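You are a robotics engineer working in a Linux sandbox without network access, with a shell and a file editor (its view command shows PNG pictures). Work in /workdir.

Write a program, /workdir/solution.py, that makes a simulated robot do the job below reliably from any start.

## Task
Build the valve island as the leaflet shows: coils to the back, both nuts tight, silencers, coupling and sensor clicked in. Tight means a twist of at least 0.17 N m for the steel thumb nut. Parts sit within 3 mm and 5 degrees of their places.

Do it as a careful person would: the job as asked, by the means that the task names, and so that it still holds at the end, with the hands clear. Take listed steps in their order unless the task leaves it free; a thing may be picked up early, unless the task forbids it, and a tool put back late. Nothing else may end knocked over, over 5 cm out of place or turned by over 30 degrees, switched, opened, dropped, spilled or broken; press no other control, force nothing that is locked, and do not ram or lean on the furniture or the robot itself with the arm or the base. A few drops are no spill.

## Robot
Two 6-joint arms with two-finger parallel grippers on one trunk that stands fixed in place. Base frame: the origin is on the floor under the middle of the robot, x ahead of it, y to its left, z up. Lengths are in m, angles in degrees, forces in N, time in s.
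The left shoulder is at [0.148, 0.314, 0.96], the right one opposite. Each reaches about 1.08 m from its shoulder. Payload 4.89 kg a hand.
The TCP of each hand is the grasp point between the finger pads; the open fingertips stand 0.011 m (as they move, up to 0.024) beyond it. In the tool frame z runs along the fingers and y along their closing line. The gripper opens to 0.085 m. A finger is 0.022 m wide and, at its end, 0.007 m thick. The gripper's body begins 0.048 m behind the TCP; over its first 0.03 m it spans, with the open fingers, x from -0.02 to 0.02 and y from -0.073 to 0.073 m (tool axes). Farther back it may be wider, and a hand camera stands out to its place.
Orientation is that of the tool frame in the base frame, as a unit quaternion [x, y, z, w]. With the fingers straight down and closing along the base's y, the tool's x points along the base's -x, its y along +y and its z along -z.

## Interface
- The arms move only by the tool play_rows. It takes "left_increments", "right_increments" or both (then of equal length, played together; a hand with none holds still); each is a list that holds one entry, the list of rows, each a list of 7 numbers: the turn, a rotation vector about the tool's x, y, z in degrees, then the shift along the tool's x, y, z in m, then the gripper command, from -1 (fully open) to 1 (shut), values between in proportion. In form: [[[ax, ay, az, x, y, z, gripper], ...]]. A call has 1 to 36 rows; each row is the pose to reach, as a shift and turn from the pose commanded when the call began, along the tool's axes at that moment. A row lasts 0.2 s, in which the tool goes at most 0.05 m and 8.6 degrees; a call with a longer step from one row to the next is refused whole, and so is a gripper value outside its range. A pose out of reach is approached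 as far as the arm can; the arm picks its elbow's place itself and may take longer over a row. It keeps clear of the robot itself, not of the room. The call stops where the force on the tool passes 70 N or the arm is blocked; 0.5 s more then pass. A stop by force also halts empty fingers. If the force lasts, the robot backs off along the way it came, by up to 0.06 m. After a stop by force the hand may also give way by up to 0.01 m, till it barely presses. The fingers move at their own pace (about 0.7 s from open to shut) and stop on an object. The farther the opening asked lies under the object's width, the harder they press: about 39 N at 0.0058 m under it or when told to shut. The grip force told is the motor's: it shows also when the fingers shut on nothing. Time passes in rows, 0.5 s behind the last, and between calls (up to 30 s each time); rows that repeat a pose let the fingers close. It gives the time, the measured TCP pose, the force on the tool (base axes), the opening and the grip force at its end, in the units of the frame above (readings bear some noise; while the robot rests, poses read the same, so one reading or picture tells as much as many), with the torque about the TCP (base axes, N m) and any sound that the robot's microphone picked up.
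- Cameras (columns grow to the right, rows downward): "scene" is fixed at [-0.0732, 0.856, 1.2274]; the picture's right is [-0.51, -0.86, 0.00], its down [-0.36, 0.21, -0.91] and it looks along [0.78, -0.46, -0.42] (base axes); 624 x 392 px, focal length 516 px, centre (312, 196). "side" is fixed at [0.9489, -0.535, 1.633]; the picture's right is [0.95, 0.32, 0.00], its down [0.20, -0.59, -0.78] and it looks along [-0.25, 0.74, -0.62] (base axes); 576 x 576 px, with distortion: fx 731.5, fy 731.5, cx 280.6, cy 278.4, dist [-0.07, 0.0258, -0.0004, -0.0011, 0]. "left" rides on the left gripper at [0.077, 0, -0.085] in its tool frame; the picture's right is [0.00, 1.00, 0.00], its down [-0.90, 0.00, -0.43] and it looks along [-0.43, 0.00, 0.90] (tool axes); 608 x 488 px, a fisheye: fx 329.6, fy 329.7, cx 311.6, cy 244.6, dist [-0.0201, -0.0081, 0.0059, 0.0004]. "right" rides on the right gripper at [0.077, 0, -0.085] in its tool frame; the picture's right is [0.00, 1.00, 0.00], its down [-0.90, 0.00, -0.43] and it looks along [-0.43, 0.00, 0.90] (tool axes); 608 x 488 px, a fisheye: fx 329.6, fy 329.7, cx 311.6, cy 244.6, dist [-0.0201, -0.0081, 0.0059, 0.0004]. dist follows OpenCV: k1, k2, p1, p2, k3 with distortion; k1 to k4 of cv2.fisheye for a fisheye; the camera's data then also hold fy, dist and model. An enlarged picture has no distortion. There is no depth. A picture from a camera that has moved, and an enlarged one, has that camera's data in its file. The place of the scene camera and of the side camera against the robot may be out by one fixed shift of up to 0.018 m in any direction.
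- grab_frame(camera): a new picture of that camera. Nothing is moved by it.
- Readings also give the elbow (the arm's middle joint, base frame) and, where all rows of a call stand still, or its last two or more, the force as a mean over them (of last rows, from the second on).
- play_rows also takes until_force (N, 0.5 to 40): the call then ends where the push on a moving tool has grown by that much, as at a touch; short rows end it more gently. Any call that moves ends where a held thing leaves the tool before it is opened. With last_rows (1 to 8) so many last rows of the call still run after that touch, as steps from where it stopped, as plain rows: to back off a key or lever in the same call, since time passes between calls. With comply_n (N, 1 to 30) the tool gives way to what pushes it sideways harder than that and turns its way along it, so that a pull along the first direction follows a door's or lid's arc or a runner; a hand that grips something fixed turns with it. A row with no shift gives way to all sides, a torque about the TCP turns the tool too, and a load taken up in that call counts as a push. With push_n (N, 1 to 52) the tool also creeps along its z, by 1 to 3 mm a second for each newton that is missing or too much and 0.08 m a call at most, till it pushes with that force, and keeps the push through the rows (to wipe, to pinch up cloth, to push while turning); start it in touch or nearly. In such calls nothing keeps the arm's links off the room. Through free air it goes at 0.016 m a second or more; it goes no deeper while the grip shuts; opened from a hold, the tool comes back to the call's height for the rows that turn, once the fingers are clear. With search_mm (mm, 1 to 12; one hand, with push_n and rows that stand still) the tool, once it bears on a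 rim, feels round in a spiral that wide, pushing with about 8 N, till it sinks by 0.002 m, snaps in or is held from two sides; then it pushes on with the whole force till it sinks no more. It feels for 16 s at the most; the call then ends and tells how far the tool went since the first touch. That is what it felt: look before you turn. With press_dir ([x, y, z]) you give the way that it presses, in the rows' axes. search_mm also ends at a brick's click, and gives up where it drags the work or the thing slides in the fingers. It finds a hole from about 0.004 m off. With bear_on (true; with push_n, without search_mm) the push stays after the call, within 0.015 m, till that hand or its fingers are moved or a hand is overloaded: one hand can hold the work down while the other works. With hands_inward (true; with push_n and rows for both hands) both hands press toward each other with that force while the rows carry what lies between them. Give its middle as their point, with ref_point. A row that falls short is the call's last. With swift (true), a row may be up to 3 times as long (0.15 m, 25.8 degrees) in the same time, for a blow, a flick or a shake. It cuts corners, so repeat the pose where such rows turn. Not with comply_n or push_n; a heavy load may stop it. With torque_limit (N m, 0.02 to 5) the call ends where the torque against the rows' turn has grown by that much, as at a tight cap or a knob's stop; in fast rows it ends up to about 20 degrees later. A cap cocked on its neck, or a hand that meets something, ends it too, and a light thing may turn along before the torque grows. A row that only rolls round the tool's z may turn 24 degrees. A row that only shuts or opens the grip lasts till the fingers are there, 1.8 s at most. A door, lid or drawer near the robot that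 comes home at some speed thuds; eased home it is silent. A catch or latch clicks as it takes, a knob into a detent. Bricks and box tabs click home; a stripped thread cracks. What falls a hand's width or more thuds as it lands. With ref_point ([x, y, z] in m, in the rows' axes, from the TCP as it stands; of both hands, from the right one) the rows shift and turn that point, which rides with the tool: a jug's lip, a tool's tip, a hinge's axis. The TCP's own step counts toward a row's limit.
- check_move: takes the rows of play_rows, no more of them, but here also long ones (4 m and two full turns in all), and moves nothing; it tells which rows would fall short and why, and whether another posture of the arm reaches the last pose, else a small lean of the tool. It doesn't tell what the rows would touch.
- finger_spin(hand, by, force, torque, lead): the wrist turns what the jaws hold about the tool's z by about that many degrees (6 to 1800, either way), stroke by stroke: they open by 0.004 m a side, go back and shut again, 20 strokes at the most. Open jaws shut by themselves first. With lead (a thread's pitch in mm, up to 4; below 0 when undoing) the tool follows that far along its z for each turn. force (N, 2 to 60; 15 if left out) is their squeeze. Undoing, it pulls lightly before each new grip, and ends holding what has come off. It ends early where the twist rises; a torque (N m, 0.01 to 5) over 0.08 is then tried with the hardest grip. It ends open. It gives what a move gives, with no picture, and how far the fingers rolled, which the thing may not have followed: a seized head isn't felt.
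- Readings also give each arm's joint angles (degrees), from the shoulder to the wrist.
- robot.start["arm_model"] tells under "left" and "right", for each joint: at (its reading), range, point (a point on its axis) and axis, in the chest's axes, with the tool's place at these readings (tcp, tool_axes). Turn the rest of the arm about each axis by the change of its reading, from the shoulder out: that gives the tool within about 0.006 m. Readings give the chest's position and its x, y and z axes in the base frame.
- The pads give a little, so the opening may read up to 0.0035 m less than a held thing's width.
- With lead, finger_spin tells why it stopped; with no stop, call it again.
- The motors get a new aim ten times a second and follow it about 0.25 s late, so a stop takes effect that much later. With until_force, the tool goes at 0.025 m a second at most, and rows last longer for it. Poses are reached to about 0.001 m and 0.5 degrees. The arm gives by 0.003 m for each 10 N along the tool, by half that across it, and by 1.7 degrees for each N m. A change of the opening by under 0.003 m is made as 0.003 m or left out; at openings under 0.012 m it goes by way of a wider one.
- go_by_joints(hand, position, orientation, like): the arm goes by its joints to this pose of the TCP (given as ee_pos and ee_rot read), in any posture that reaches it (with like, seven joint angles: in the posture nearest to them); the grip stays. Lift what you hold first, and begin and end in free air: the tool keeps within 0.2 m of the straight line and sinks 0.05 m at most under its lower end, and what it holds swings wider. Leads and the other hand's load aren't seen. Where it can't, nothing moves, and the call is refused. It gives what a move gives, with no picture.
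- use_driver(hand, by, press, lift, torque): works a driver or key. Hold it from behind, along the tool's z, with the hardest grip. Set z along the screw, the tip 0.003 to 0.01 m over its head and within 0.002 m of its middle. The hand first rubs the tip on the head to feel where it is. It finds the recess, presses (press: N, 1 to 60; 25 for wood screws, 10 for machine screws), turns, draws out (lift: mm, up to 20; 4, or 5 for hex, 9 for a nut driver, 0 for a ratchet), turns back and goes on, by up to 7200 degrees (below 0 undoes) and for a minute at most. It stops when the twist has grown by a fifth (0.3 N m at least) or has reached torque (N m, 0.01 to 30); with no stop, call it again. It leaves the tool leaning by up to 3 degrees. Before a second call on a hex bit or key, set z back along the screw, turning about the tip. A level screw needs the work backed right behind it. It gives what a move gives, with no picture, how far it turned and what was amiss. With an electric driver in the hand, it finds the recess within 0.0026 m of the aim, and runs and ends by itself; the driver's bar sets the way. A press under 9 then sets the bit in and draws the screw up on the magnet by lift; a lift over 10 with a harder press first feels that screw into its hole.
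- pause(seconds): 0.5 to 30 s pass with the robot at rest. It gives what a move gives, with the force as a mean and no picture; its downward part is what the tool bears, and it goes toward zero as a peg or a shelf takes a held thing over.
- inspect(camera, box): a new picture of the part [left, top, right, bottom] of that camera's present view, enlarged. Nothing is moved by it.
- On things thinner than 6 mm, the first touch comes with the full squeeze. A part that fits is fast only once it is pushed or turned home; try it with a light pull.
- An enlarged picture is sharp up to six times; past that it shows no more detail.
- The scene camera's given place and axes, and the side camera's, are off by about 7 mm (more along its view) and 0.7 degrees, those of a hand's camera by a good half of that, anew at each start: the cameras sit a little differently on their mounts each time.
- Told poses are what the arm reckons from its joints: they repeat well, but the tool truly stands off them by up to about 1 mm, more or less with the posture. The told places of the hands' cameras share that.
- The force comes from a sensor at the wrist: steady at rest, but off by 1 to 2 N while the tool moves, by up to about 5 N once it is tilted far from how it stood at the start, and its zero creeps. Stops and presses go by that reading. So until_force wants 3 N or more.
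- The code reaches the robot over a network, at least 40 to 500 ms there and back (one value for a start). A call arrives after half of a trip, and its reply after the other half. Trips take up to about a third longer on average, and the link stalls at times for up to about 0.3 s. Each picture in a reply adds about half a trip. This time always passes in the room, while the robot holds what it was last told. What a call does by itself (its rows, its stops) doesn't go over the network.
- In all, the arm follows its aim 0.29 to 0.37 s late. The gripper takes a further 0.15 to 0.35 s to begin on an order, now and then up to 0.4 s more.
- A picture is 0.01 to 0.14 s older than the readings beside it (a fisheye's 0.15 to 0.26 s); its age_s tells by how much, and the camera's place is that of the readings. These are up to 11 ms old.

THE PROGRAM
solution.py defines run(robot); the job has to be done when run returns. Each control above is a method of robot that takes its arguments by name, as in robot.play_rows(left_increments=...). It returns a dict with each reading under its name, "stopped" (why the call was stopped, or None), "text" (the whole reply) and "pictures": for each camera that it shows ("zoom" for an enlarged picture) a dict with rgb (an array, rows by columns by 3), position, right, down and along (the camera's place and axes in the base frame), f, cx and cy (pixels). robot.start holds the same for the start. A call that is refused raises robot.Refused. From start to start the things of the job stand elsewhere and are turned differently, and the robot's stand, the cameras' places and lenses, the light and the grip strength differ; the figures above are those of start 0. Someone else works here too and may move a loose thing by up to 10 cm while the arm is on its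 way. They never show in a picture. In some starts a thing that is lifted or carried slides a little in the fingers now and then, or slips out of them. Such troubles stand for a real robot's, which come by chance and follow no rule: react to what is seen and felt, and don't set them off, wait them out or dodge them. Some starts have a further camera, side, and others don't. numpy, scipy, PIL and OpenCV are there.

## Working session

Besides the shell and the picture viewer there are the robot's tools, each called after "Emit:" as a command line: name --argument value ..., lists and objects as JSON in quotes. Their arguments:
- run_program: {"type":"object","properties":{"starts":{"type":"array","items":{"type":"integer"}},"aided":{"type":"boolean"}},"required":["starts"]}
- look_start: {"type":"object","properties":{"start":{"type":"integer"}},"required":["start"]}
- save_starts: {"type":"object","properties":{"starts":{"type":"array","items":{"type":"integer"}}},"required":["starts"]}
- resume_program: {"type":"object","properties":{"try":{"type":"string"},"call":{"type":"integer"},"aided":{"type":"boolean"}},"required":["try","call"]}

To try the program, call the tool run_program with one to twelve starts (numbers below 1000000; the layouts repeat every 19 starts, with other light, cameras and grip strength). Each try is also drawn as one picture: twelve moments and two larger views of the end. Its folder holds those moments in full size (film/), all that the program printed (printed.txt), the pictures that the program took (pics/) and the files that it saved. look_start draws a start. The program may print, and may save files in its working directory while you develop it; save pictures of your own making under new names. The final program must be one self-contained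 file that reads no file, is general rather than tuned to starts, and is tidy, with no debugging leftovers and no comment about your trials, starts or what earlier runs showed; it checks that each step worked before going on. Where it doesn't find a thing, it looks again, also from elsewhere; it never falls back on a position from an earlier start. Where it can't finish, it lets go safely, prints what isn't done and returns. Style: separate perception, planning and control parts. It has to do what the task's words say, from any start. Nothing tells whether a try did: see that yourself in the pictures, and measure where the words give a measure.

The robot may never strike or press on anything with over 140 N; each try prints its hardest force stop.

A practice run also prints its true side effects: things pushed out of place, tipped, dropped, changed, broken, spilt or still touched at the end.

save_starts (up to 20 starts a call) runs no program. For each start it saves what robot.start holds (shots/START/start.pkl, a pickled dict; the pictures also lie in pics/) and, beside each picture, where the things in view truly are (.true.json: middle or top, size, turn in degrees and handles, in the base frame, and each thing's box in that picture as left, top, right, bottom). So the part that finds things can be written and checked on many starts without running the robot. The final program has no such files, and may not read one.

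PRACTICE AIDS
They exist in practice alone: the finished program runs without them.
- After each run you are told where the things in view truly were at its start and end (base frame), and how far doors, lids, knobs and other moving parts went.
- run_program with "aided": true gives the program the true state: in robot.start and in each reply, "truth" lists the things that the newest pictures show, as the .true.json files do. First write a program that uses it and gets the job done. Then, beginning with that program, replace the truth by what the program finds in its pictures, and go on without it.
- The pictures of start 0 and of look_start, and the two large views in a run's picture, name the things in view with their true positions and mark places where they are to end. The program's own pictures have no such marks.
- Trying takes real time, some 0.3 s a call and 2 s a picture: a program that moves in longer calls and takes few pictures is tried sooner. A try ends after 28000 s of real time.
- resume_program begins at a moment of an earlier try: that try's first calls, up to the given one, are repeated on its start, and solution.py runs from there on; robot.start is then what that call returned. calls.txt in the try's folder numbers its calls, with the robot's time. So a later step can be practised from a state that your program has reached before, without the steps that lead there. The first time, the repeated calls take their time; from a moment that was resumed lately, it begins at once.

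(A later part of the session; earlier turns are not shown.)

```bash
cd /workdir && cat src/h_control.py && sed -n 1,280p src/i_job.py
```

```text
# ======================================================================================
# Control
# ======================================================================================

ROW_SECONDS = 0.2
MAX_ROWS = 36


def ask(robot, control, **arguments):
    try:
        return getattr(robot, control)(**arguments)
    except robot.Refused as refusal:
        raise Trouble(f"the robot refused: {refusal}") from refusal


def enlarge(robot, name, whole, points, margin):
    """An enlarged picture of the part of a camera's whole view that holds the points."""
    uv, size = whole.project(points), np.array(whole.rgb.shape[1::-1])
    half = np.clip(np.ptp(uv, axis=0).max() / 2 + margin, 50, 0.44 * size.min())
    middle = np.clip((uv.max(0) + uv.min(0)) / 2, half, size - half)
    corners = [int(round(c)) for c in (*(middle - half), *(middle + half))]
    return ask(robot, "inspect", camera=name, box=corners)["pictures"]["zoom"]


class RoomCamera:
    """A camera that is fixed in the room."""

    def __init__(self, robot, name):
        self.robot, self.name = robot, name
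        picture = robot.start["pictures"][name]
        self.camera = Camera(told_camera_pose(picture))
        self.first_view = View(picture, self.camera, np.eye(4))

    def zoom(self, points, carrier, margin=15):
        return View(enlarge(self.robot, self.name, self.first_view, points, margin), self.camera, carrier)


class Arm:
    """One arm with its gripper and camera."""

    def __init__(self, robot, side):
        self.robot, self.side, self.readings = robot, side, robot.start
        chest = frame(robot.start["chest position"], np.transpose(robot.start["chest axes"]))
        self.reach = Reach(robot.start["arm_model"][side], chest)
        self.asked_opening = FULL_OPENING
        self.commanded, self.confirmations = self.pose, 0
        self.sounds = []
        self.lens = robot.start["pictures"].get(side) or ask(robot, "grab_frame", camera=side)["pictures"][side]
        self.told_mount = inverse(self.pose) @ told_camera_pose(self.lens)
        self.camera = Camera(self.told_mount)

    def read(self, name):
        return self.readings[f"{self.side}_{name}"]

    @property
    def pose(self):
        return frame(self.read("ee_pos"), Rotation.from_quat(self.read("ee_rot")).as_matrix())

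    @property
    def opening(self):
        return self.read("opening")

    def view_of(self, picture):
        """The camera's axes are told with more digits than the tool's, so the tool's turn is taken from them."""
        axes = told_camera_pose(picture) @ inverse(self.told_mount)
        return View(picture, self.camera, frame(self.pose[:3, 3], axes[:3, :3]), self.opening)

    def look(self):
        return self.view_of(ask(self.robot, "grab_frame", camera=self.side)["pictures"][self.side])

    def zoom(self, points, margin=25):
        return self.view_of(enlarge(self.robot, self.side, View(self.lens, self.camera, self.pose), points, margin))

    def note(self, reply, commanded=None):
        """Takes in a reply. Without a commanded pose, the arm has chosen by itself where to stop."""
        self.readings = reply
        self.sounds.append(str(reply.get("heard", "")))
        if commanded is None or reply["stopped"]:
            self.commanded, self.confirmations = self.pose, 0
        else:
            self.commanded = commanded
        return reply["stopped"]

    def play(self, poses, **options):
        """Runs one row for each pose. Returns why the arm stopped early, or None."""
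        grip = float(np.clip(1 - 2 * self.asked_opening / FULL_OPENING, -1, 1))
        for first in range(0, len(poses), MAX_ROWS):
            batch = poses[first:first + MAX_ROWS]
            steps = [inverse(self.commanded) @ pose for pose in batch]
            rows = [[*map(float, rotvec(step) / DEG), *map(float, step[:3, 3]), grip] for step in steps]
            reply = ask(self.robot, "play_rows", **{f"{self.side}_increments": [rows]}, **options)
            if self.note(reply, None if "push_n" in options else batch[-1]):
                return reply["stopped"]
        return None

    def glide(self, start, goal, speed):
        """Poses, one for each row, that ease from start to goal."""
        distance, angle = gap(start, goal)
        angle = max(angle, abs(self.reach.posture(goal).roll - self.reach.posture(start).roll))
        count = int(max(distance / (speed * ROW_SECONDS), angle / 7.5)) + 2
        while True:
            steps = np.minimum(np.minimum(np.arange(1, count + 1), np.arange(count, 0, -1)), 2)
            poses = [self.reach.between(start, goal, share) for share in np.cumsum(steps) / steps.sum()]
            gaps = np.array([gap(a, b) for a, b in zip([start] + poses, poses)])
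            if gaps[:, 0].max() < 0.048 and gaps[:, 1].max() < 8.4:
                return poses
            count += 1

    def move(self, *goals, speed=0.2):
        """Goes through the goals in free air, on straight lines, and comes to rest."""
        poses = [self.commanded]
        for goal in goals:
            poses += self.glide(poses[-1], goal, speed) + [goal]
        stopped = self.play(poses[1:] + [goals[-1]])
        if stopped:
            raise Trouble(stopped)
        # Each move ends a little off at random, so the commanded pose is known best from several of them.
        self.confirmations = 1 if gap(self.commanded, self.pose)[0] > 1.5 * MM else min(self.confirmations + 1, 6)
        self.commanded = blend(self.commanded, self.pose, 1 / self.confirmations)

    def feel(self, goal, force, gently=12 * MM):
        """Goes straight to the goal, slowly over the last stretch, and stops at a touch. Tells whether it stopped."""
        length = max(gap(self.commanded, goal)[0], 0.1 * MM)
        left = np.r_[np.arange(length - 5 * MM, gently, -5 * MM),
                     np.arange(min(length, gently) - 1.5 * MM, 0, -1.5 * MM)]
        poses = [blend(goal, self.commanded, rest / length) for rest in left]
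        return bool(self.play(poses + [goal] * 2, until_force=force))

    def press_down(self, force, drag=(0, 0, 0), **options):
        """Pushes straight down with the force, and meanwhile moves sideways by the drag."""
        shares = np.r_[np.zeros(5), np.linspace(0, 1, 3 + int(np.linalg.norm(drag) / (2 * MM)))]
        poses = [shifted(self.commanded, np.multiply(drag, share)) for share in shares]
        self.play(poses, push_n=force, press_dir=[*map(float, -self.commanded[2, :3])], **options)

    def set_opening(self, opening):
        self.asked_opening = opening
        self.play([self.commanded] * 3)

    def spin(self, turns, torque, pitch):
        """Screws down what lies between the fingers. Returns the turns made and whether the torque was reached."""
        angle = float(np.clip(360 * turns, 6, 1800))
        reply = ask(self.robot, "finger_spin", hand=self.side, by=angle, torque=torque, lead=pitch / MM)
        stopped = self.note(reply)
        self.asked_opening = self.opening
        return reply.get("fingers rolled", 0) / 360, "rose to the torque" in (stopped or "")
# ======================================================================================
# The job: getting about and looking
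# ======================================================================================

BENCH_HEIGHT = 0.72
PARKING = (0.42, -0.14, 1.14)
FAR_LOOKS = ((0, 0, 0.31), (-90, -15, 0.3), (0, -25, 0.24), (90, -15, 0.3), (0, 22, 0.29))
NEAR_LOOKS = ((-45, -90), (0, 0), (45, 90))
SURVEY_LOOKS = ((-300, -70, -15), (-290, 170, 0), (-100, 120, 0), (100, 120, 0), (290, 170, 0), (300, -70, -15),
                (100, -90, -20), (-100, -90, -20))
ALL_FLOORS = (BENCH, BENCH + 12, 0, 14, 38)


class Station:
    """The working arm, what it holds and what it knows of the bench."""

    def __init__(self, robot):
        self.robot = robot
        self.arm = Arm(robot, "left")
        self.room_camera = None
        self.scene = None
        self.held = None        # the part in the hand
        self.in_hand = None     # its pose in the tool frame

    def obstacles(self, without=None):
        return Obstacles(self.scene, self.arm.reach, without)

    def body(self):
        """Points of the hand and of what it holds, in the tool frame."""
        hand = hand_shape(round(max(self.arm.opening, self.arm.asked_opening) / MM)).skin[::2]
        return np.vstack([hand, carry(self.in_hand, self.held.kind.shape.skin)]) if self.held else hand

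    def travel(self, goal):
        self.arm.move(*self.obstacles().route(self.arm.commanded, goal, self.body()))

    def back_out(self, without=None):
        self.arm.move(self.obstacles(without).way_out(self.arm.commanded, self.body()), speed=0.1)

    def get_bearings(self):
        """Finds the manifold, the leaflet and the parts, and learns how the cameras sit."""
        manifold = self.measure_manifold()
        survey = self.survey(manifold)
        balance_colours(self.arm.camera, survey, manifold)
        self.scene = Scene(manifold, find_leaflet(survey, manifold).pose)
        self.scene.search(survey)

    def measure_manifold(self):
        """The manifold's pose from far and near views, which also give the cameras' true mounts."""
        arm, room = self.arm, RoomCamera(self.robot, "scene")
        views, poses = self.find_manifold()
        manifold = calibrate(arm.camera, views, poses)
        room_view, poses = room.zoom(carry(manifold, MANIFOLD.corners), np.eye(4), margin=25), [manifold] * len(views)
        for x, facing in NEAR_LOOKS:
            point = carry(manifold, [x * MM, 0, 0])
            arm.move(looking_at(point, 0.18, heading(manifold, 1) + facing, 0, arm.camera.mount))
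            views.append(arm.zoom(point + square_grid(0.06, 0.06)))
            poses.append(manifold_nearby(views[-1], manifold).pose)
        manifold = calibrate(arm.camera, views, poses)
        seen = lock_on_manifold(room_view, manifold, 42 * MM)
        keep("room", [room_view], MANIFOLD, seen.pose)
        dbg("manifold", desc(manifold), (inverse(arm.told_mount) @ arm.camera.mount)[:3, 3] / MM, "room", f"{seen.support:.2f}", desc(inverse(manifold) @ seen.pose))
        if seen.support > 0.85:
            room.camera.mount = manifold @ inverse(seen.pose) @ room.camera.mount
            balance_colours(room.camera, [room.first_view], manifold)
            self.room_camera = room
        arm.move(shifted(arm.commanded, UP * 0.12))
        return manifold

    def find_manifold(self):
        """Views of the manifold from several sides, and its pose in each of them."""
        arm, other = self.arm, Arm(self.robot, "right")
        overview = [{"left": arm, "right": other}[name].view_of(picture) if name in ("left", "right")
                    else View(picture, Camera(told_camera_pose(picture)), np.eye(4))
                    for name, picture in self.robot.start["pictures"].items()]
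        other.move(frame(PARKING, other.pose[:3, :3]))
        for _ in range(3):
            for guess in manifold_guesses(overview, BENCH_HEIGHT):
                views, poses = [], []
                for facing, lean, distance in FAR_LOOKS:
                    pose = looking_at(guess[:3, 3], distance, heading(guess, 1) + facing, lean, arm.camera.mount)
                    if not arm.reach.allows(pose):
                        break
                    arm.move(pose)
                    views.append(arm.zoom(carry(guess, MANIFOLD.solids[0].corners)))
                    fit = lock_on_manifold(views[-1], guess, 20 * MM if poses else 30 * MM)
                    dbg("lock", f"{fit.support:.2f}")
                    if not poses and fit.support < 0.5:
                        overview.append(arm.look())
                        break
                    poses.append(fit.pose)
                    guess = frame(poses[0][:3, 3]) @ turn("z", heading(poses[0]))
                else:
                    return views, poses
        raise Trouble("the manifold was not found")

    def survey(self, manifold, facing=0):
        """Wide views that cover the whole worktop."""
        arm, views = self.arm, []
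        for x, y, lean in SURVEY_LOOKS:
            point = carry(manifold, np.array([x, y, BENCH]) * MM)
            poses = (looking_at(point, 0.31, heading(manifold, 1) + facing, lean + more, arm.camera.mount)
                     for more in range(0, 40, 5))
            if self.scene:
                poses = (pose for pose in poses if self.obstacles().is_roomy(pose, self.body()))
            pose = next(filter(arm.reach.allows, poses), None)
            if pose is not None:
                (self.travel if self.scene else arm.move)(pose)
                views.append(arm.look())
        return views

    def look_round(self, part):
        """Looks from several sides at where a lost part was last, and finds the lost parts that lie about there."""
        point, views = part.last_seen.copy(), []
        point[2] = min(point[2], self.scene.manifold[2, 3])
        self.arm.asked_opening = FULL_OPENING
        for pose in self.obstacles().viewpoints(point, 0.24, 4, self.arm.camera.mount, self.body()):
            self.travel(pose)
            views.append(self.arm.look())
        part.last_seen = None
        if views:
            self.scene.recheck(views)
            x, y, _ = carry(inverse(self.scene.manifold), point) / MM
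            self.scene.search(views, bounds=(x - 160, x + 160, y - 160, y + 160), floors=ALL_FLOORS)
            self.follow_leads()

    def look_for_strays(self):
        """Finds the parts that fell or were moved, so that the hand can keep clear of them."""
        for part in self.scene.parts:
            if part.pose is None and part.last_seen is not None:
                self.look_round(part)

    def look_everywhere(self, facing):
        views = self.survey(self.scene.manifold, facing)
        self.scene.recheck(views)
        self.scene.search(views, floors=ALL_FLOORS)
        self.follow_leads()

    def follow_leads(self):
        """Looks closely at what might be the lost parts."""
        scene = self.scene
        for kind in KINDS:
            for lead in scene.leads.pop(kind, [])[:3]:
                if scene.lost(kind) and not scene.refutations(kind, lead.pose):
                    part = scene.lost(kind)[0]
                    part.pose = lead.pose
                    self.look_closely(part)
                    part.last_seen = None

    def find(self, kind):
        """Makes sure that a loose part of the kind is known: looks where one was last, then everywhere."""
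        self.look_for_strays()
        for facing in (0, 50, -50):
            if not self.scene.loose(kind):
                self.look_everywhere(facing)
        if not self.scene.loose(kind):
            raise Trouble(f"no loose {kind.name} was found")

    def look_closely(self, part, hover=None):
        """Measures a part's pose from the hover and from beside it, or else from wherever there is room.

        Tells whether the part is there.
        """
        arm, kind, views, obstacles = self.arm, part.kind, [], self.obstacles()
        if hover is None:
            poses = obstacles.viewpoints(carry(part.pose, kind.shape.centre), 0.18, 3, arm.camera.mount, self.body())
        else:
            poses = (obstacles.side_view(hover, self.body(), sideways=kind is BARS), hover)
        for pose in poses:
            self.travel(pose)
            views.append(arm.zoom(carry(part.pose, kind.shape.corners)))
        fit = self.scene.measure(part, views)
        dbg("close", kind.name, f"{fit.rating:.2f} s{fit.support:.2f} c{fit.colour:.2f}", desc(fit.pose), "moved", (fit.pose - part.pose)[:3, 3] / MM, true_error(self, kind, fit.pose))
        keep("close", views, kind.shape, fit.pose, self.scene.things(part))
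        if fit.rating < 0.55:
            part.lose()
            self.scene.refuted.append((kind, part.last_seen))
            return False
        part.pose = fit.pose
        return True


# ======================================================================================
# The job: handling the parts
# ======================================================================================

TOUCH_FORCE = 4
SEAT_FORCE = 6
SLIDE_FORCE = 8
CLICK_FORCES = (32, 42)
SEATED = 3 * MM
NUT_TORQUE = 0.25
PITCH = 1 * MM


class Fitter(Station):
    """Takes the parts and builds them in."""

    def __init__(self, robot):
        super().__init__(robot)
        self.width = 0.0        # the opening at which the fingers closed on the held part

    def size_up(self, part, place):
        """Measures a part from where the hand will come at it, and plans to take it to its place or else aside."""
        arm = self.arm
        plan = plan_part(part, place, self.obstacles(part), arm.pose)
        for _ in range(4):
            arm.asked_opening = plan.opening if plan else FULL_OPENING
            if not self.look_closely(part, backed(plan.tool, HOVER) if plan else None):
                raise Trouble(f"the {part.kind.name} is not where it was seen")
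            plan = plan_part(part, place, self.obstacles(part), arm.pose)
            if not plan:
                self.free_up(part)
                plan = plan_part(part, place, self.obstacles(part), arm.pose)
            elif gap(arm.pose, backed(plan.tool, HOVER))[0] < 0.04:
                return plan
        raise Trouble(f"no firm plan was found for the {part.kind.name}")

    def free_up(self, part):
        """Gives the hand room at a part: sets a neighbour aside, or pushes the leaflet back and slides the part."""
        arm, scene = self.arm, self.scene
        neighbour = part_in_the_way(part, scene, arm.reach, arm.pose)
        if neighbour:
            dbg("in the way", neighbour.kind.name)
            self.set_down(self.pick(neighbour, None).goal)
            return
        push, by = plan_freeing(part, scene, arm.reach, arm.pose)
        dbg("freeing", push, by @ scene.manifold[:3, :3] / MM)
        if push:
            tool = plan_leaflet_touch(scene.leaflet, self.obstacles())
            arm.asked_opening, scene.leaflet_moved = 0, True
            self.travel(backed(tool, HOVER))
            if not arm.feel(tool, TOUCH_FORCE):
                stroke = scene.manifold[:3, 1] * (push + LEAFLET_GAP - PAD_WIDTH / 2)
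                arm.feel(shifted(tool, stroke), SEAT_FORCE, gently=1)
            arm.move(tool, backed(tool, HOVER), speed=0.1)
            scene.leaflet = find_leaflet(self.survey(scene.manifold), scene.manifold).pose
            dbg("leaflet", desc(inverse(scene.manifold) @ scene.leaflet))
        if by.any():
            self.touch(part)
            arm.press_down(SLIDE_FORCE, drag=by)
            part.pose = shifted(part.pose, by)
            self.back_out(part)

    def touch(self, part):
        """Sets the shut fingers lightly on top of a part. Returns the tool pose in which they were to meet it."""
        arm = self.arm
        tool = plan_touch(part, self.obstacles(part), arm.pose)
        arm.asked_opening = 0
        self.travel(shifted(tool, UP * 0.03))
        arm.feel(shifted(tool, -UP * 3 * MM), TOUCH_FORCE)
        dbg("top", (arm.pose - tool)[:3, 3] / MM)
        return tool

    def pick(self, part, place):
        """Takes a part up. Returns the plan that it is held for."""
        arm, plan = self.arm, self.size_up(part, place)
        dbg("plan", f"cost {plan.cost:.1f} w{plan.grasp.width / MM:.0f} lean {angle_between(plan.tool[:3, 2], -UP):.0f}", plan.grasp.tool[:3, 3] / MM, plan.final)
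        arm.asked_opening = plan.opening
        self.travel(backed(plan.tool, HOVER))
        if arm.feel(plan.tool, TOUCH_FORCE) and gap(arm.pose, plan.tool)[0] > 3 * MM:
            dbg("blocked", (inverse(plan.tool) @ arm.pose)[:3, 3] / MM)
            self.give_up(part, plan, f"something is in the way of the fingers at the {part.kind.name}")
        arm.set_opening(0)
        dbg("shut", f"{arm.opening / MM:.1f}", arm.read("grip_force"), arm.read("force"), (inverse(plan.tool) @ arm.pose)[:3, 3] / MM)
        if not -3.5 * MM < arm.opening - plan.grasp.width < 2.5 * MM:
            arm.set_opening(plan.opening)
            self.give_up(part, plan, f"the fingers did not close on the {part.kind.name} as planned")
        self.held, self.in_hand, self.width = part, inverse(plan.grasp.tool), arm.opening
        part.lose()
        clear = self.obstacles().way_out(arm.commanded, self.body())
        if arm.feel(blend(arm.commanded, clear, 0.3), 3 * TOUCH_FORCE, gently=0) and self.grips():
            self.release()
            self.give_up(part, plan, f"the {part.kind.name} is caught on something")
        self.check_grip()
        arm.move(clear, speed=0.1)
        return plan

    def give_up(self, part, plan, why):
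        self.scene.misses.append(plan.tool)
        self.back_out(part)
```

```bash
cd /workdir && sed -n 280,560p src/i_job.py; cat dev/log.py dev/drop2.py
```

```text
        self.back_out(part)
        part.lose()
        raise Trouble(why)

    def grips(self):
        return self.held is not None and self.arm.opening > self.width - 3.5 * MM

    def check_grip(self):
        if not self.grips():
            raise Trouble(f"the {self.held.kind.name} slipped out of the fingers")

    def release(self):
        """Opens the fingers a little. The part is taken to lie where it was held."""
        part, self.held = self.held, None
        part.pose = self.arm.pose @ self.in_hand
        self.arm.set_opening(loosened(self.width))
        return part

    def look_at_held(self, region):
        """Measures how the part lies in the hand. Returns the drift: how far the surroundings seem out of place."""
        arm, kind, scene = self.arm, self.held.kind, self.scene
        corners = carry(arm.pose @ self.in_hand, kind.shape.corners)
        views = [arm.zoom(np.vstack([corners, region]), margin=15)]
        tool = views[0].carrier
        covers = [(views[0].hand, tool), (kind.shape, tool @ self.in_hand), *scene.things()[1:]]
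        base = manifold_nearby(views[0], scene.manifold, covers)
        drift = base.pose @ inverse(scene.manifold) if base.seen > 0.05 and base.support > 0.5 else np.eye(4)
        if self.room_camera and self.room_camera.first_view.shows(tool[:3, 3]):
            views.append(self.room_camera.zoom(corners, drift))
        fit = fit_held(kind, tool @ self.in_hand, views, scene.things())
        dbg("in hand", f"{fit.rating:.2f} s{fit.support:.2f} c{fit.colour:.2f}", (inverse(tool) @ fit.pose - self.in_hand)[:3, 3] / MM, rotvec(inverse(tool) @ fit.pose @ inverse(self.in_hand)) / DEG, true_error(self, kind, fit.pose), f"base s{base.support:.2f} seen {base.seen:.2f}")
        keep("hand", views, kind.shape, fit.pose, [(views[0].hand, tool), *scene.things()], True)
        if fit.support > 0.45 and fit.rating > 0.3:
            self.in_hand = inverse(tool) @ fit.pose
        return drift

    def bring_over(self, goal, height):
        """Holds the part that high over the goal and looks at it. Returns the tool pose that sets it there."""
        region = carry(goal, self.held.kind.shape.centre) + square_grid(0.04, 0.04) @ self.scene.manifold[:3, :3].T
        tool = goal @ inverse(self.in_hand)
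        for extra in (0.03, 0, 0):
            if extra:
                self.travel(shifted(tool, UP * (height + extra)))
            self.arm.move(shifted(tool, UP * height), speed=0.1)
            self.check_grip()
            earlier, tool = tool, self.look_at_held(region) @ goal @ inverse(self.in_hand)
            if hand_cost(self.obstacles(), tool, loosened(self.width), lenient=True) == np.inf:
                raise Trouble(f"the {self.held.kind.name} has slid too far in the fingers")
            distance, angle = gap(earlier, tool)
            if distance < 4 * MM and angle < 4:
                break
        return tool

    def set_down(self, goal):
        """Sets the held part down on the bench."""
        tool = self.bring_over(goal, 0.03)
        self.arm.move(shifted(tool, UP * 0.012), speed=0.1)
        self.arm.feel(shifted(tool, -UP * 2 * MM), TOUCH_FORCE)
        self.check_grip()
        part = self.release()
        part.set_aside = True
        self.back_out(part)

    def insert(self, place, goal):
        """Lowers the held part onto its pins or stud, or into its port, until it bears."""
        arm = self.arm
        for _ in range(3):
            tool = self.bring_over(goal, (place.entry + 12) * MM)
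            arm.move(shifted(tool, UP * (place.entry + 5) * MM), speed=0.1)
            arm.feel(shifted(tool, -UP * 2.5 * MM), SEAT_FORCE, gently=0.04)
            self.check_grip()
            dbg("down", (arm.pose - tool)[:3, 3] / MM, arm.read("force"))
            if (arm.pose - tool)[2, 3] > place.slack * MM:
                arm.press_down(10, search_mm=3)
                self.check_grip()
                dbg("searched", (arm.pose - tool)[:3, 3] / MM, arm.read("force"))
            height = (arm.pose - tool)[2, 3]
            slid_on = place.kind is NUTS and height < 2 * MM
            if height < place.slack * MM and not slid_on:
                return
            arm.feel(shifted(arm.commanded, UP * (place.entry + 12) * MM), 3 * TOUCH_FORCE, gently=0)
            if slid_on:
                raise Trouble(f"the {place.name} does not meet the thread")
        raise Trouble(f"the {place.name} does not go in")

    def click_in(self, part, place):
        """Presses on top of a fitting with the shut fingers until it snaps home."""
        arm = self.arm
        tool = self.touch(part)
        for force in CLICK_FORCES:
            if "snap" not in arm.sounds:
                arm.press_down(force)
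                dbg("pressed", (arm.pose - tool)[:3, 3] / MM, arm.read("force"))
        height = (arm.pose - tool)[2, 3]
        arm.move(shifted(arm.commanded, UP * 0.02), speed=0.1)
        arm.asked_opening = loosened(2 * part.kind.shape.radius)
        arm.move(shifted(tool, UP * 0.05), speed=0.1)
        if "snap" not in arm.sounds and abs(height) > SEATED:
            part.lose()
            raise Trouble(f"the {place.name} does not click in")

    def check_placed(self, part, place, allowed):
        """Looks from two sides whether the part sits in its place, at most so far above it."""
        arm, corners = self.arm, carry(part.pose, part.kind.shape.corners)
        views = [arm.zoom(corners)]
        self.travel(self.obstacles().side_view(arm.commanded, self.body()))
        views.append(arm.zoom(corners))
        fit = self.scene.measure_placed(part, views)
        off = inverse(part.pose) @ fit.pose
        dbg("placed", f"{fit.rating:.2f}", off[:3, 3] / MM, rotvec(off) / DEG, true_error(self, part.kind, part.pose))
        keep("placed", views, part.kind.shape, fit.pose, self.scene.things(part))
        if fit.rating < 0.4 or off[2, 3] > allowed or angle_between(off[:3, 2], UP) > 5:
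            part.lose()
            raise Trouble(f"the {place.name} does not sit in its place")
        part.place, part.gap = place, off[2, 3]

    def put_in(self, place, goal):
        arm, part = self.arm, self.held
        arm.sounds.clear()
        self.insert(place, goal)
        if part.kind is NUTS:
            self.held = None
            arm.spin(3, NUT_TORQUE, PITCH)
        else:
            self.release()
        part.pose = goal
        self.back_out(part)
        if part.kind.detailed:
            self.click_in(part, place)
        self.check_placed(part, place, place.slack * MM if part.kind is NUTS else SEATED)

    def screw_down(self, nut, distance):
        """Screws a nut that far down its stud. Returns the turns made and whether it is tight."""
        arm, pose = self.arm, shifted(nut.pose, UP * max(nut.gap, 0))
        plan = plan_move(NUTS, pose, [pose], NUTS.lean, self.obstacles(nut), arm.pose)
        if not plan:
            raise Trouble(f"the hand cannot get at the {nut.place.name}")
        arm.asked_opening = plan.opening
        self.travel(backed(plan.tool, 0.03))
        if arm.feel(plan.tool, TOUCH_FORCE) and gap(arm.pose, plan.tool)[0] > 3 * MM:
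            raise Trouble(f"the fingers cannot get round the {nut.place.name}")
        turns, tight = arm.spin(distance / PITCH, NUT_TORQUE, PITCH)
        nut.gap -= turns * PITCH
        dbg("spun", nut.place.name, turns, tight, f"gap {nut.gap / MM:.2f}", (arm.pose - plan.tool)[:3, 3] / MM, arm.read("ft_torque"))
        self.back_out(nut)
        return turns, tight

    def tighten(self):
        """Runs the nuts down by turns, since one alone would lever the bar up at its other end."""
        nuts, history = sorted((part for part in self.scene.parts if part.kind is NUTS), key=lambda nut: nut.gap), []

        def step():
            nuts.reverse()
            nut, other = nuts
            turns, tight = self.screw_down(nut, max(nut.gap - min(other.gap - PITCH / 2, 1.5 * PITCH), PITCH))
            history.append((nut, tight))
            return turns < 0.15 and history[-3:] == [(nut, True), (other, True), (nut, True)]

        if not self.persist("tightening", step, 22):
            raise Trouble("the nuts do not come tight")

    def let_go(self):
        """Sets down what is still held, and takes the hand out of close quarters."""
        arm, part = self.arm, self.held
        if part and not self.grips():
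            self.held, part.last_seen = None, carry(arm.pose @ self.in_hand, part.kind.shape.centre)
        if self.obstacles().room(arm.commanded, self.body(), 8 * MM) < 8 * MM:
            arm.feel(self.obstacles().way_out(arm.commanded, self.body()), 3 * TOUCH_FORCE, gently=0)
        if self.held:
            self.set_down(plan_rest(part.kind, self.in_hand, self.width, self.obstacles(), arm.pose))

    def persist(self, task, step, tries):
        """Calls the step until it is done or keeps failing alike. After trouble the hand is freed first."""
        troubles = [None]
        for _ in range(tries):
            try:
                if troubles[-1]:
                    self.let_go()
                if step():
                    return True
                troubles.append(None)
            except FAILURES as trouble:
                print(f"{task}: {trouble}")
                dbg("TROUBLE", trouble, "" if isinstance(trouble, Trouble) else _tb.format_exc())
                troubles.append(str(trouble))
                if troubles[-5:] == troubles[-1:] * 5:
                    break
        self.let_go()
        return False

    def build_in(self, place):
        """Does one step of the leaflet."""
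        def step():
            self.find(place.kind)
            part = easiest(self.scene.loose(place.kind), place, self.scene, self.arm.reach, self.arm.pose)
            plan = self.pick(part, place)
            if plan.final:
                self.put_in(place, plan.goal)
            else:
                self.set_down(plan.goal)
            return plan.final

        if not self.persist(place.name, step, 14):
            raise Trouble(f"the {place.name} could not be built in")

    def make_room(self, steps):
        """Sets aside the parts that lie where the valves would keep the hand from them."""
        def step():
            self.look_for_strays()
            part = next(crowded_parts(self.scene, self.arm.reach, steps, self.arm.pose), None)
            if part:
                self.set_down(self.pick(part, None).goal)
            return not part

        self.persist("making room", step, 8)

    def find_the_rest(self):
        """Looks again for the parts that the first survey did not show plainly."""
        def step():
            self.follow_leads()
            if any(self.scene.lost(kind) for kind in KINDS):
                self.look_everywhere(-50)
            return True

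        self.persist("finding the parts", step, 2)

    def misplaced(self):
        """Looks over the finished island. Returns the places whose parts are plainly not seated."""
        scene, views = self.scene, []
        for x in (-110, 0, 110):
            point = carry(scene.manifold, np.array([x, 0, 30]) * MM)
            for pose in self.obstacles().viewpoints(point, 0.2, 2, self.arm.camera.mount, self.body()):
                self.travel(pose)
                views.append(self.arm.zoom(point + square_grid(0.06, 0.06)))
        wrong = []
        for part in (part for part in scene.parts if part.kind is not GASKETS):
            fit = scene.measure_placed(part, [view for view in views if view.shows(part.pose[:3, 3])] or views)
            dbg("final", part.place.name, f"{fit.rating:.2f} s{fit.support:.2f} seen {fit.seen:.2f}", (inverse(part.pose) @ fit.pose)[:3, 3] / MM)
            if fit.seen > 0.5 and (fit.rating < 0.3 or gap(part.pose, fit.pose)[0] > SEATED):
                wrong.append(part.place)
        return wrong

    def build(self, steps):
        self.get_bearings()
        self.find_the_rest()
        for place in steps:
            if place.kind is VALVES[0]:
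                self.make_room(steps)
            self.build_in(place)
        self.tighten()
        for place in self.misplaced():
            print(f"Not done: the {place.name} does not seem to sit in its place.")

    def withdraw(self):
        """Takes the hand up and away from the work."""
        if self.scene:
            self.let_go()
            self.arm.asked_opening = FULL_OPENING
            self.travel(self.obstacles().raised(self.arm.commanded, self.scene.manifold[2, 3] + 0.25))


def run(robot):
    fitter, steps = Fitter(robot), leaflet_steps()
    try:
        fitter.build(steps)
    except FAILURES as trouble:
        filled = [part.place for part in fitter.scene.parts] if fitter.scene else []
        print(f"Stopped: {trouble}.")
        print("Not done:", ", ".join([*(place.name for place in steps if place not in filled), "tightening the nuts"]))
    try:
        fitter.withdraw()
    except FAILURES as trouble:
        print(f"The hand could not be taken clear: {trouble}.")
import resource as _res, pickle as _pk, time as _time, sys as _sys, traceback as _tb
LOG=[]; _TXT=[]; _KEPT=[]; _SNAP={}
def dbg(*a):
    s=' '.join(str(x) for x in a); _TXT.append(s)
    if globals().get('ECHO'): print('  |',s)
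def desc(T):
    return f"{np.round(T[:3,3]*1000,1)} yaw {heading(T):.1f} tilt {angle_between(T[:3,2],UP):.1f}"
_TN={'gasket':'valve gasket','hold-down bar':'hold down bar','thumb nut':'steel thumb nut','silencer':'exhaust silencer','sensor':'pressure sensor','coupling':'supply coupling'}
def true_error(job,kind,pose):
    c=carry(pose,kind.shape.centre); ts=[t for t in (job.robot.truth or []) if t['name']==_TN.get(kind.name,kind.name)]
    if not ts: return ''
    t=min(ts,key=lambda t:np.linalg.norm(c-t['centre']))
    return f"ERR {(c-t['centre'])*1000@job.scene.manifold[:3,:3]} tyaw {t.get('yaw')} ttilt {t.get('tilt')}"
def keep(tag,views,shape,pose,covers=(),held=False):
    for v in views:
        im=np.ascontiguousarray(v.rgb[...,::-1]).copy()
        m=match_edges(v,shape,pose,0.5*MM,covers,held); sc=v.scale(carry(pose,shape.centre))
        ok=(np.abs(m.misses(pose))<max(1,.45*MM*sc))&(m.weights>0.15)
        for u,o in zip(v.project(carry(pose,m.points)),ok):
            cv2.circle(im,tuple(np.round(u*8).astype(int)),11,(255,255,0) if o else (255,0,255),-1,cv2.LINE_AA,3)
        cv2.putText(im,f'{len(LOG)-1} {tag}',(5,22),0,.8,(255,255,255),2)
        _KEPT.append(tag); cv2.imwrite(f'k{len(_KEPT):03d}_{tag}.jpg',im,[1,88])
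def _strip(r):
    r=dict(r); r['pictures']={n:{k:(x if k!='rgb' else int(np.asarray(x,np.int64).sum())) for k,x in p.items()} for n,p in (r.get('pictures') or {}).items()}
    return r
class Recorder:
    def __init__(s,robot):
        s._r=robot; s.start=robot.start; s.Refused=robot.Refused; LOG.append(('start',{},_strip(robot.start))); s.truth=robot.start.get('truth'); s.t=0
    def __getattr__(s,name):
        f=getattr(s._r,name)
        def call(**k):
            try: r=f(**k)
            except s.Refused as e:
                LOG.append((name,k,str(e))); dbg('REFUSED',name,e); raise
            LOG.append((name,k,_strip(r)))
            if r.get('truth'): s.truth=r['truth']
            s.t=r.get('time_s',s.t)
            extra={a:b for a,b in r.items() if a not in('stopped','text','pictures','truth','time_s') and not a.startswith(('right','chest','left','stopped','taken')) and 'times' not in a}
            if r.get('stopped') or extra:
                dbg(f'   #{len(LOG)-1}',name,{a:b for a,b in k.items() if 'incr' not in a and a!='press_dir'},'->',(r.get('stopped') or '').replace('stopped in row','r').replace(' (left hand)','').replace('the force on the tool changed by as much as was asked','TOUCH')[:70],extra)
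            return r
        return call
def spoil(place,attempt):
    return np.array(globals().get('SPOIL',[0,0,0]))*MM*(attempt==0)
def snapshot(job):
    a=job.arm; sc=job.scene
    return dict(call=len(LOG)-1,M=sc.manifold,L=sc.leaflet,parts=[(p.pose,p.place and p.place.name) for p in sc.parts],mount=a.camera.mount,gains=a.camera.gains,told=a.told_mount,
        asked=a.asked_opening,room=job.room_camera and (job.room_camera.camera.mount,job.room_camera.camera.gains),start={k:v for k,v in LOG[0][2].items() if k not in('pictures','truth','text')},lens={k:v for k,v in a.lens.items() if k!='rgb'})
_real_build=Fitter.build_in
def _build(job,place):
    if not globals().get('RESUME'): _SNAP[place.name]=snapshot(job)
    dbg(f'== {place.name}  call {len(LOG)-1} t {job.robot.t:.0f} cpu {_time.process_time():.0f} rss {_res.getrusage(0).ru_maxrss//1024}')
    return _real_build(job,place)
Fitter.build_in=_build
_real_run=run
def run(robot):
    np.set_printoptions(precision=2,suppress=True,linewidth=200)
    try: _real_run(Recorder(robot))
    except Exception as e: dbg(_tb.format_exc()); print('CRASH',repr(e)[:100])
    finally:
        if not globals().get('REPLAY'):
            _pk.dump(LOG,open('log.pkl','wb')); _pk.dump(_SNAP,open('snap.pkl','wb')); open('dbg.txt','w').write('\n'.join(_TXT)+'\n')
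DROP_P=0.3
_seen_parts=set(); _real_pick=Fitter.pick; _rng=[]; _armed=[]
def _pick(job,part,place):
    plan=_real_pick(job,part,place)
    if not _rng: _rng.append(np.random.default_rng(int(job.scene.manifold[0,3]*1e7)))
    first=id(part) not in _seen_parts; _seen_parts.add(id(part)); _armed.clear()
    if first and _rng[0].random()<DROP_P: _armed.append(job)
    return plan
Fitter.pick=_pick
_real_play=Arm.play
def _play(arm,poses,**options):
    if not (_armed and _armed[0].held and not options and len(poses)>6): return _real_play(arm,poses,**options)
    job=_armed.pop(); poses=poses[:36]; k=int(_rng[0].integers(0,max(1,min(len(poses)-6,16))))
    poses=poses[:k+5]; grip=float(np.clip(1-2*(job.width+0.016)/FULL_OPENING,-1,1))
    steps=[inverse(arm.commanded)@p for p in poses]
    rows=[[*map(float,rotvec(s)/DEG),*map(float,s[:3,3]),1.0 if i<k else grip] for i,s in enumerate(steps)]
    arm.note(ask(arm.robot,'play_rows',left_increments=[rows]),poses[-1])
    dbg('DROPPED',job.held.kind.name,desc(inverse(job.scene.manifold)@poses[k+2]@job.in_hand))
    _real_play(arm,[arm.commanded]*4)
    return 'hook'
Arm.play=_play
```

```bash
cd /workdir && cat dev/t29.py dev/t37.py; ls runs | sed 's/_.*//' | uniq -c | tr '\n' ' '; echo; for r in 018 019 020; do cat runs/${r}_*/dbg.txt | grep TROUBLE | sed 's/TROUBLE //' | sort | uniq -c; echo; done
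```

```text
exec(open('/workdir/dev/lib.py').read())
def dbg(*a): print('   ',*a)
steps=leaflet_steps()
def setup(d,name):
    L=Log(d); sc=L.scene(name); st=list(L.S.values())[0]['start']; return L,sc,Reach(st['arm_model']['left'],frame(st['chest position'])),shifted(tool_axes(45),L.M[:3,3]+[0,0,.15])
def show(plan):
    if not plan: print('no plan'); return
    a,b=plan.tool,plan.goal@plan.grasp.tool; print(f"cost {plan.cost:.1f} lean {angle_between(a[:3,2],-UP):.0f}/{angle_between(b[:3,2],-UP):.0f}",plan.final,carry(plan.grasp.tool,[0,0,fingertip(plan.grasp.width)])*1000,'goal',desc(inverse(L.M)@plan.goal))
if __name__=='__main__':
  L,sc,reach,now=setup('runs/016_start1017','left nut'); part=sc.loose(NUTS)[0]
  part.pose=frame(part.pose[:3,3]*[1,1,0]+UP*(L.M[2,3]+BENCH*MM))@NUTS.rests[1]
  for _ in range(3):
    t=time.time(); p=plan_part(part,steps[-1],Obstacles(sc,reach,part),now); show(p); print(time.time()-t)
    if not p or p.final: break
    part.pose=p.goal; part.set_aside=True
  for d,name,kind,i in (('runs/016_start1014','gasket 4',GASKETS,3),('runs/016_start1024','sensor',SENSORS,10)):
    L,sc,reach,now=setup(d,name); part=sc.loose(kind)[0]; t=time.time(); print(d,desc(inverse(L.M)@part.pose))
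    show(plan_part(part,steps[i],Obstacles(sc,reach,part),now))
    n=part_in_the_way(part,sc,reach,now); print(n and n.kind.name,time.time()-t)
    try:
        push,by=plan_freeing(part,sc,reach,now); print(push,by@L.M[:3,:3],time.time()-t); part.pose=shifted(part.pose,by); show(plan_part(part,steps[i],Obstacles(sc,reach,part),now))
    except Trouble as e: print(e)
exec(open('/workdir/dev/t29.py').read().split('if __name__')[0])
L,sc,reach,now=setup('runs/021_start5715','blue valve')
c=[i for i in L.calls('gasket 4','grab_frame')]; print(c); V=[L.view(i) for i in c[-4:]]
if __name__=='__main__':
    tile([np.ascontiguousarray(v.rgb[...,::-1]) for v in V],2,'/tmp/v.png')
    top=TopView(V,sc.manifold,(-200,120,-140,180)); known=sc.things()
    for gen in (resting_fits(BARS,BARS.rests,top,ALL_FLOORS,known,4),tumbled_fits(BARS,top,ALL_FLOORS,known,1)):
        for f in gen: print(f'{f.rating:.2f} s{f.support:.2f} c{f.colour:.2f}',desc(inverse(L.M)@f.pose),support_gap(BAR,f.pose,L.M,known)*1000)
        print()
    print(carry(inverse(L.M),[0.656,0.532,0.77])*1000)
      1 002       1 003       1 004       1 005       4 006       4 007      10 008       1 009       2 010       2 011      12 012       8 013       8 014       1 015       8 016       1 017       8 018       8 019       8 020       8 021 
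      1 no firm plan was found for the coupling 
      5 no firm plan was found for the gasket 
      5 no firm plan was found for the hold-down bar 
      4 something is in the way of the fingers at the gasket 
      4 something is in the way of the fingers at the hold-down bar 
      1 something is in the way of the fingers at the red valve 
      1 something is in the way of the fingers at the sensor 
      1 stopped in row 11 (left hand): the held thing left the tool; the commanded pose is now the measured one 
      1 stopped in row 35 (left hand): the held thing left the tool; the commanded pose is now the measured one 
      1 stopped in row 4 (left hand): the held thing left the tool; the commanded pose is now the measured one 
      2 the blue valve slipped out of the fingers 
      1 the coupling has slid too far in the fingers 
      2 the coupling slipped out of the fingers 
      1 the fingers did not close on the gasket as planned 
      1 the fingers did not close on the hold-down bar as planned 
      6 the gasket slipped out of the fingers 
      2 the green valve slipped out of the fingers 
      1 the hold-down bar slipped out of the fingers 
      3 the red valve slipped out of the fingers 
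      2 the sensor slipped out of the fingers 
      3 the silencer slipped out of the fingers 
      4 the thumb nut slipped out of the fingers 
      2 the yellow valve slipped out of the fingers 
      5 there is no spot to set the coupling down 

      5 no loose thumb nut was found 
      1 stopped in row 12 (left hand): the held thing left the tool; the commanded pose is now the measured one 
      1 stopped in row 14 (left hand): the held thing left the tool; the commanded pose is now the measured one 
      1 stopped in row 8 (left hand): the held thing left the tool; the commanded pose is now the measured one 
      1 the fingers did not close on the coupling as planned 
      1 the fingers did not close on the thumb nut as planned 
      1 the silencer is caught on something 
      1 the silencer slipped out of the fingers 

      1 stopped in row 3 (left hand): the held thing left the tool; the commanded pose is now the measured one 
      2 stopped in row 5 (left hand): the held thing left the tool; the commanded pose is now the measured one 
      1 stopped in row 6 (left hand): the held thing left the tool; the commanded pose is now the measured one 
      1 stopped in row 8 (left hand): the held thing left the tool; the commanded pose is now the measured one 
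      1 the blue valve is not where it was seen 
      1 the fingers did not close on the coupling as planned 
      1 the hold-down bar slipped out of the fingers 
```

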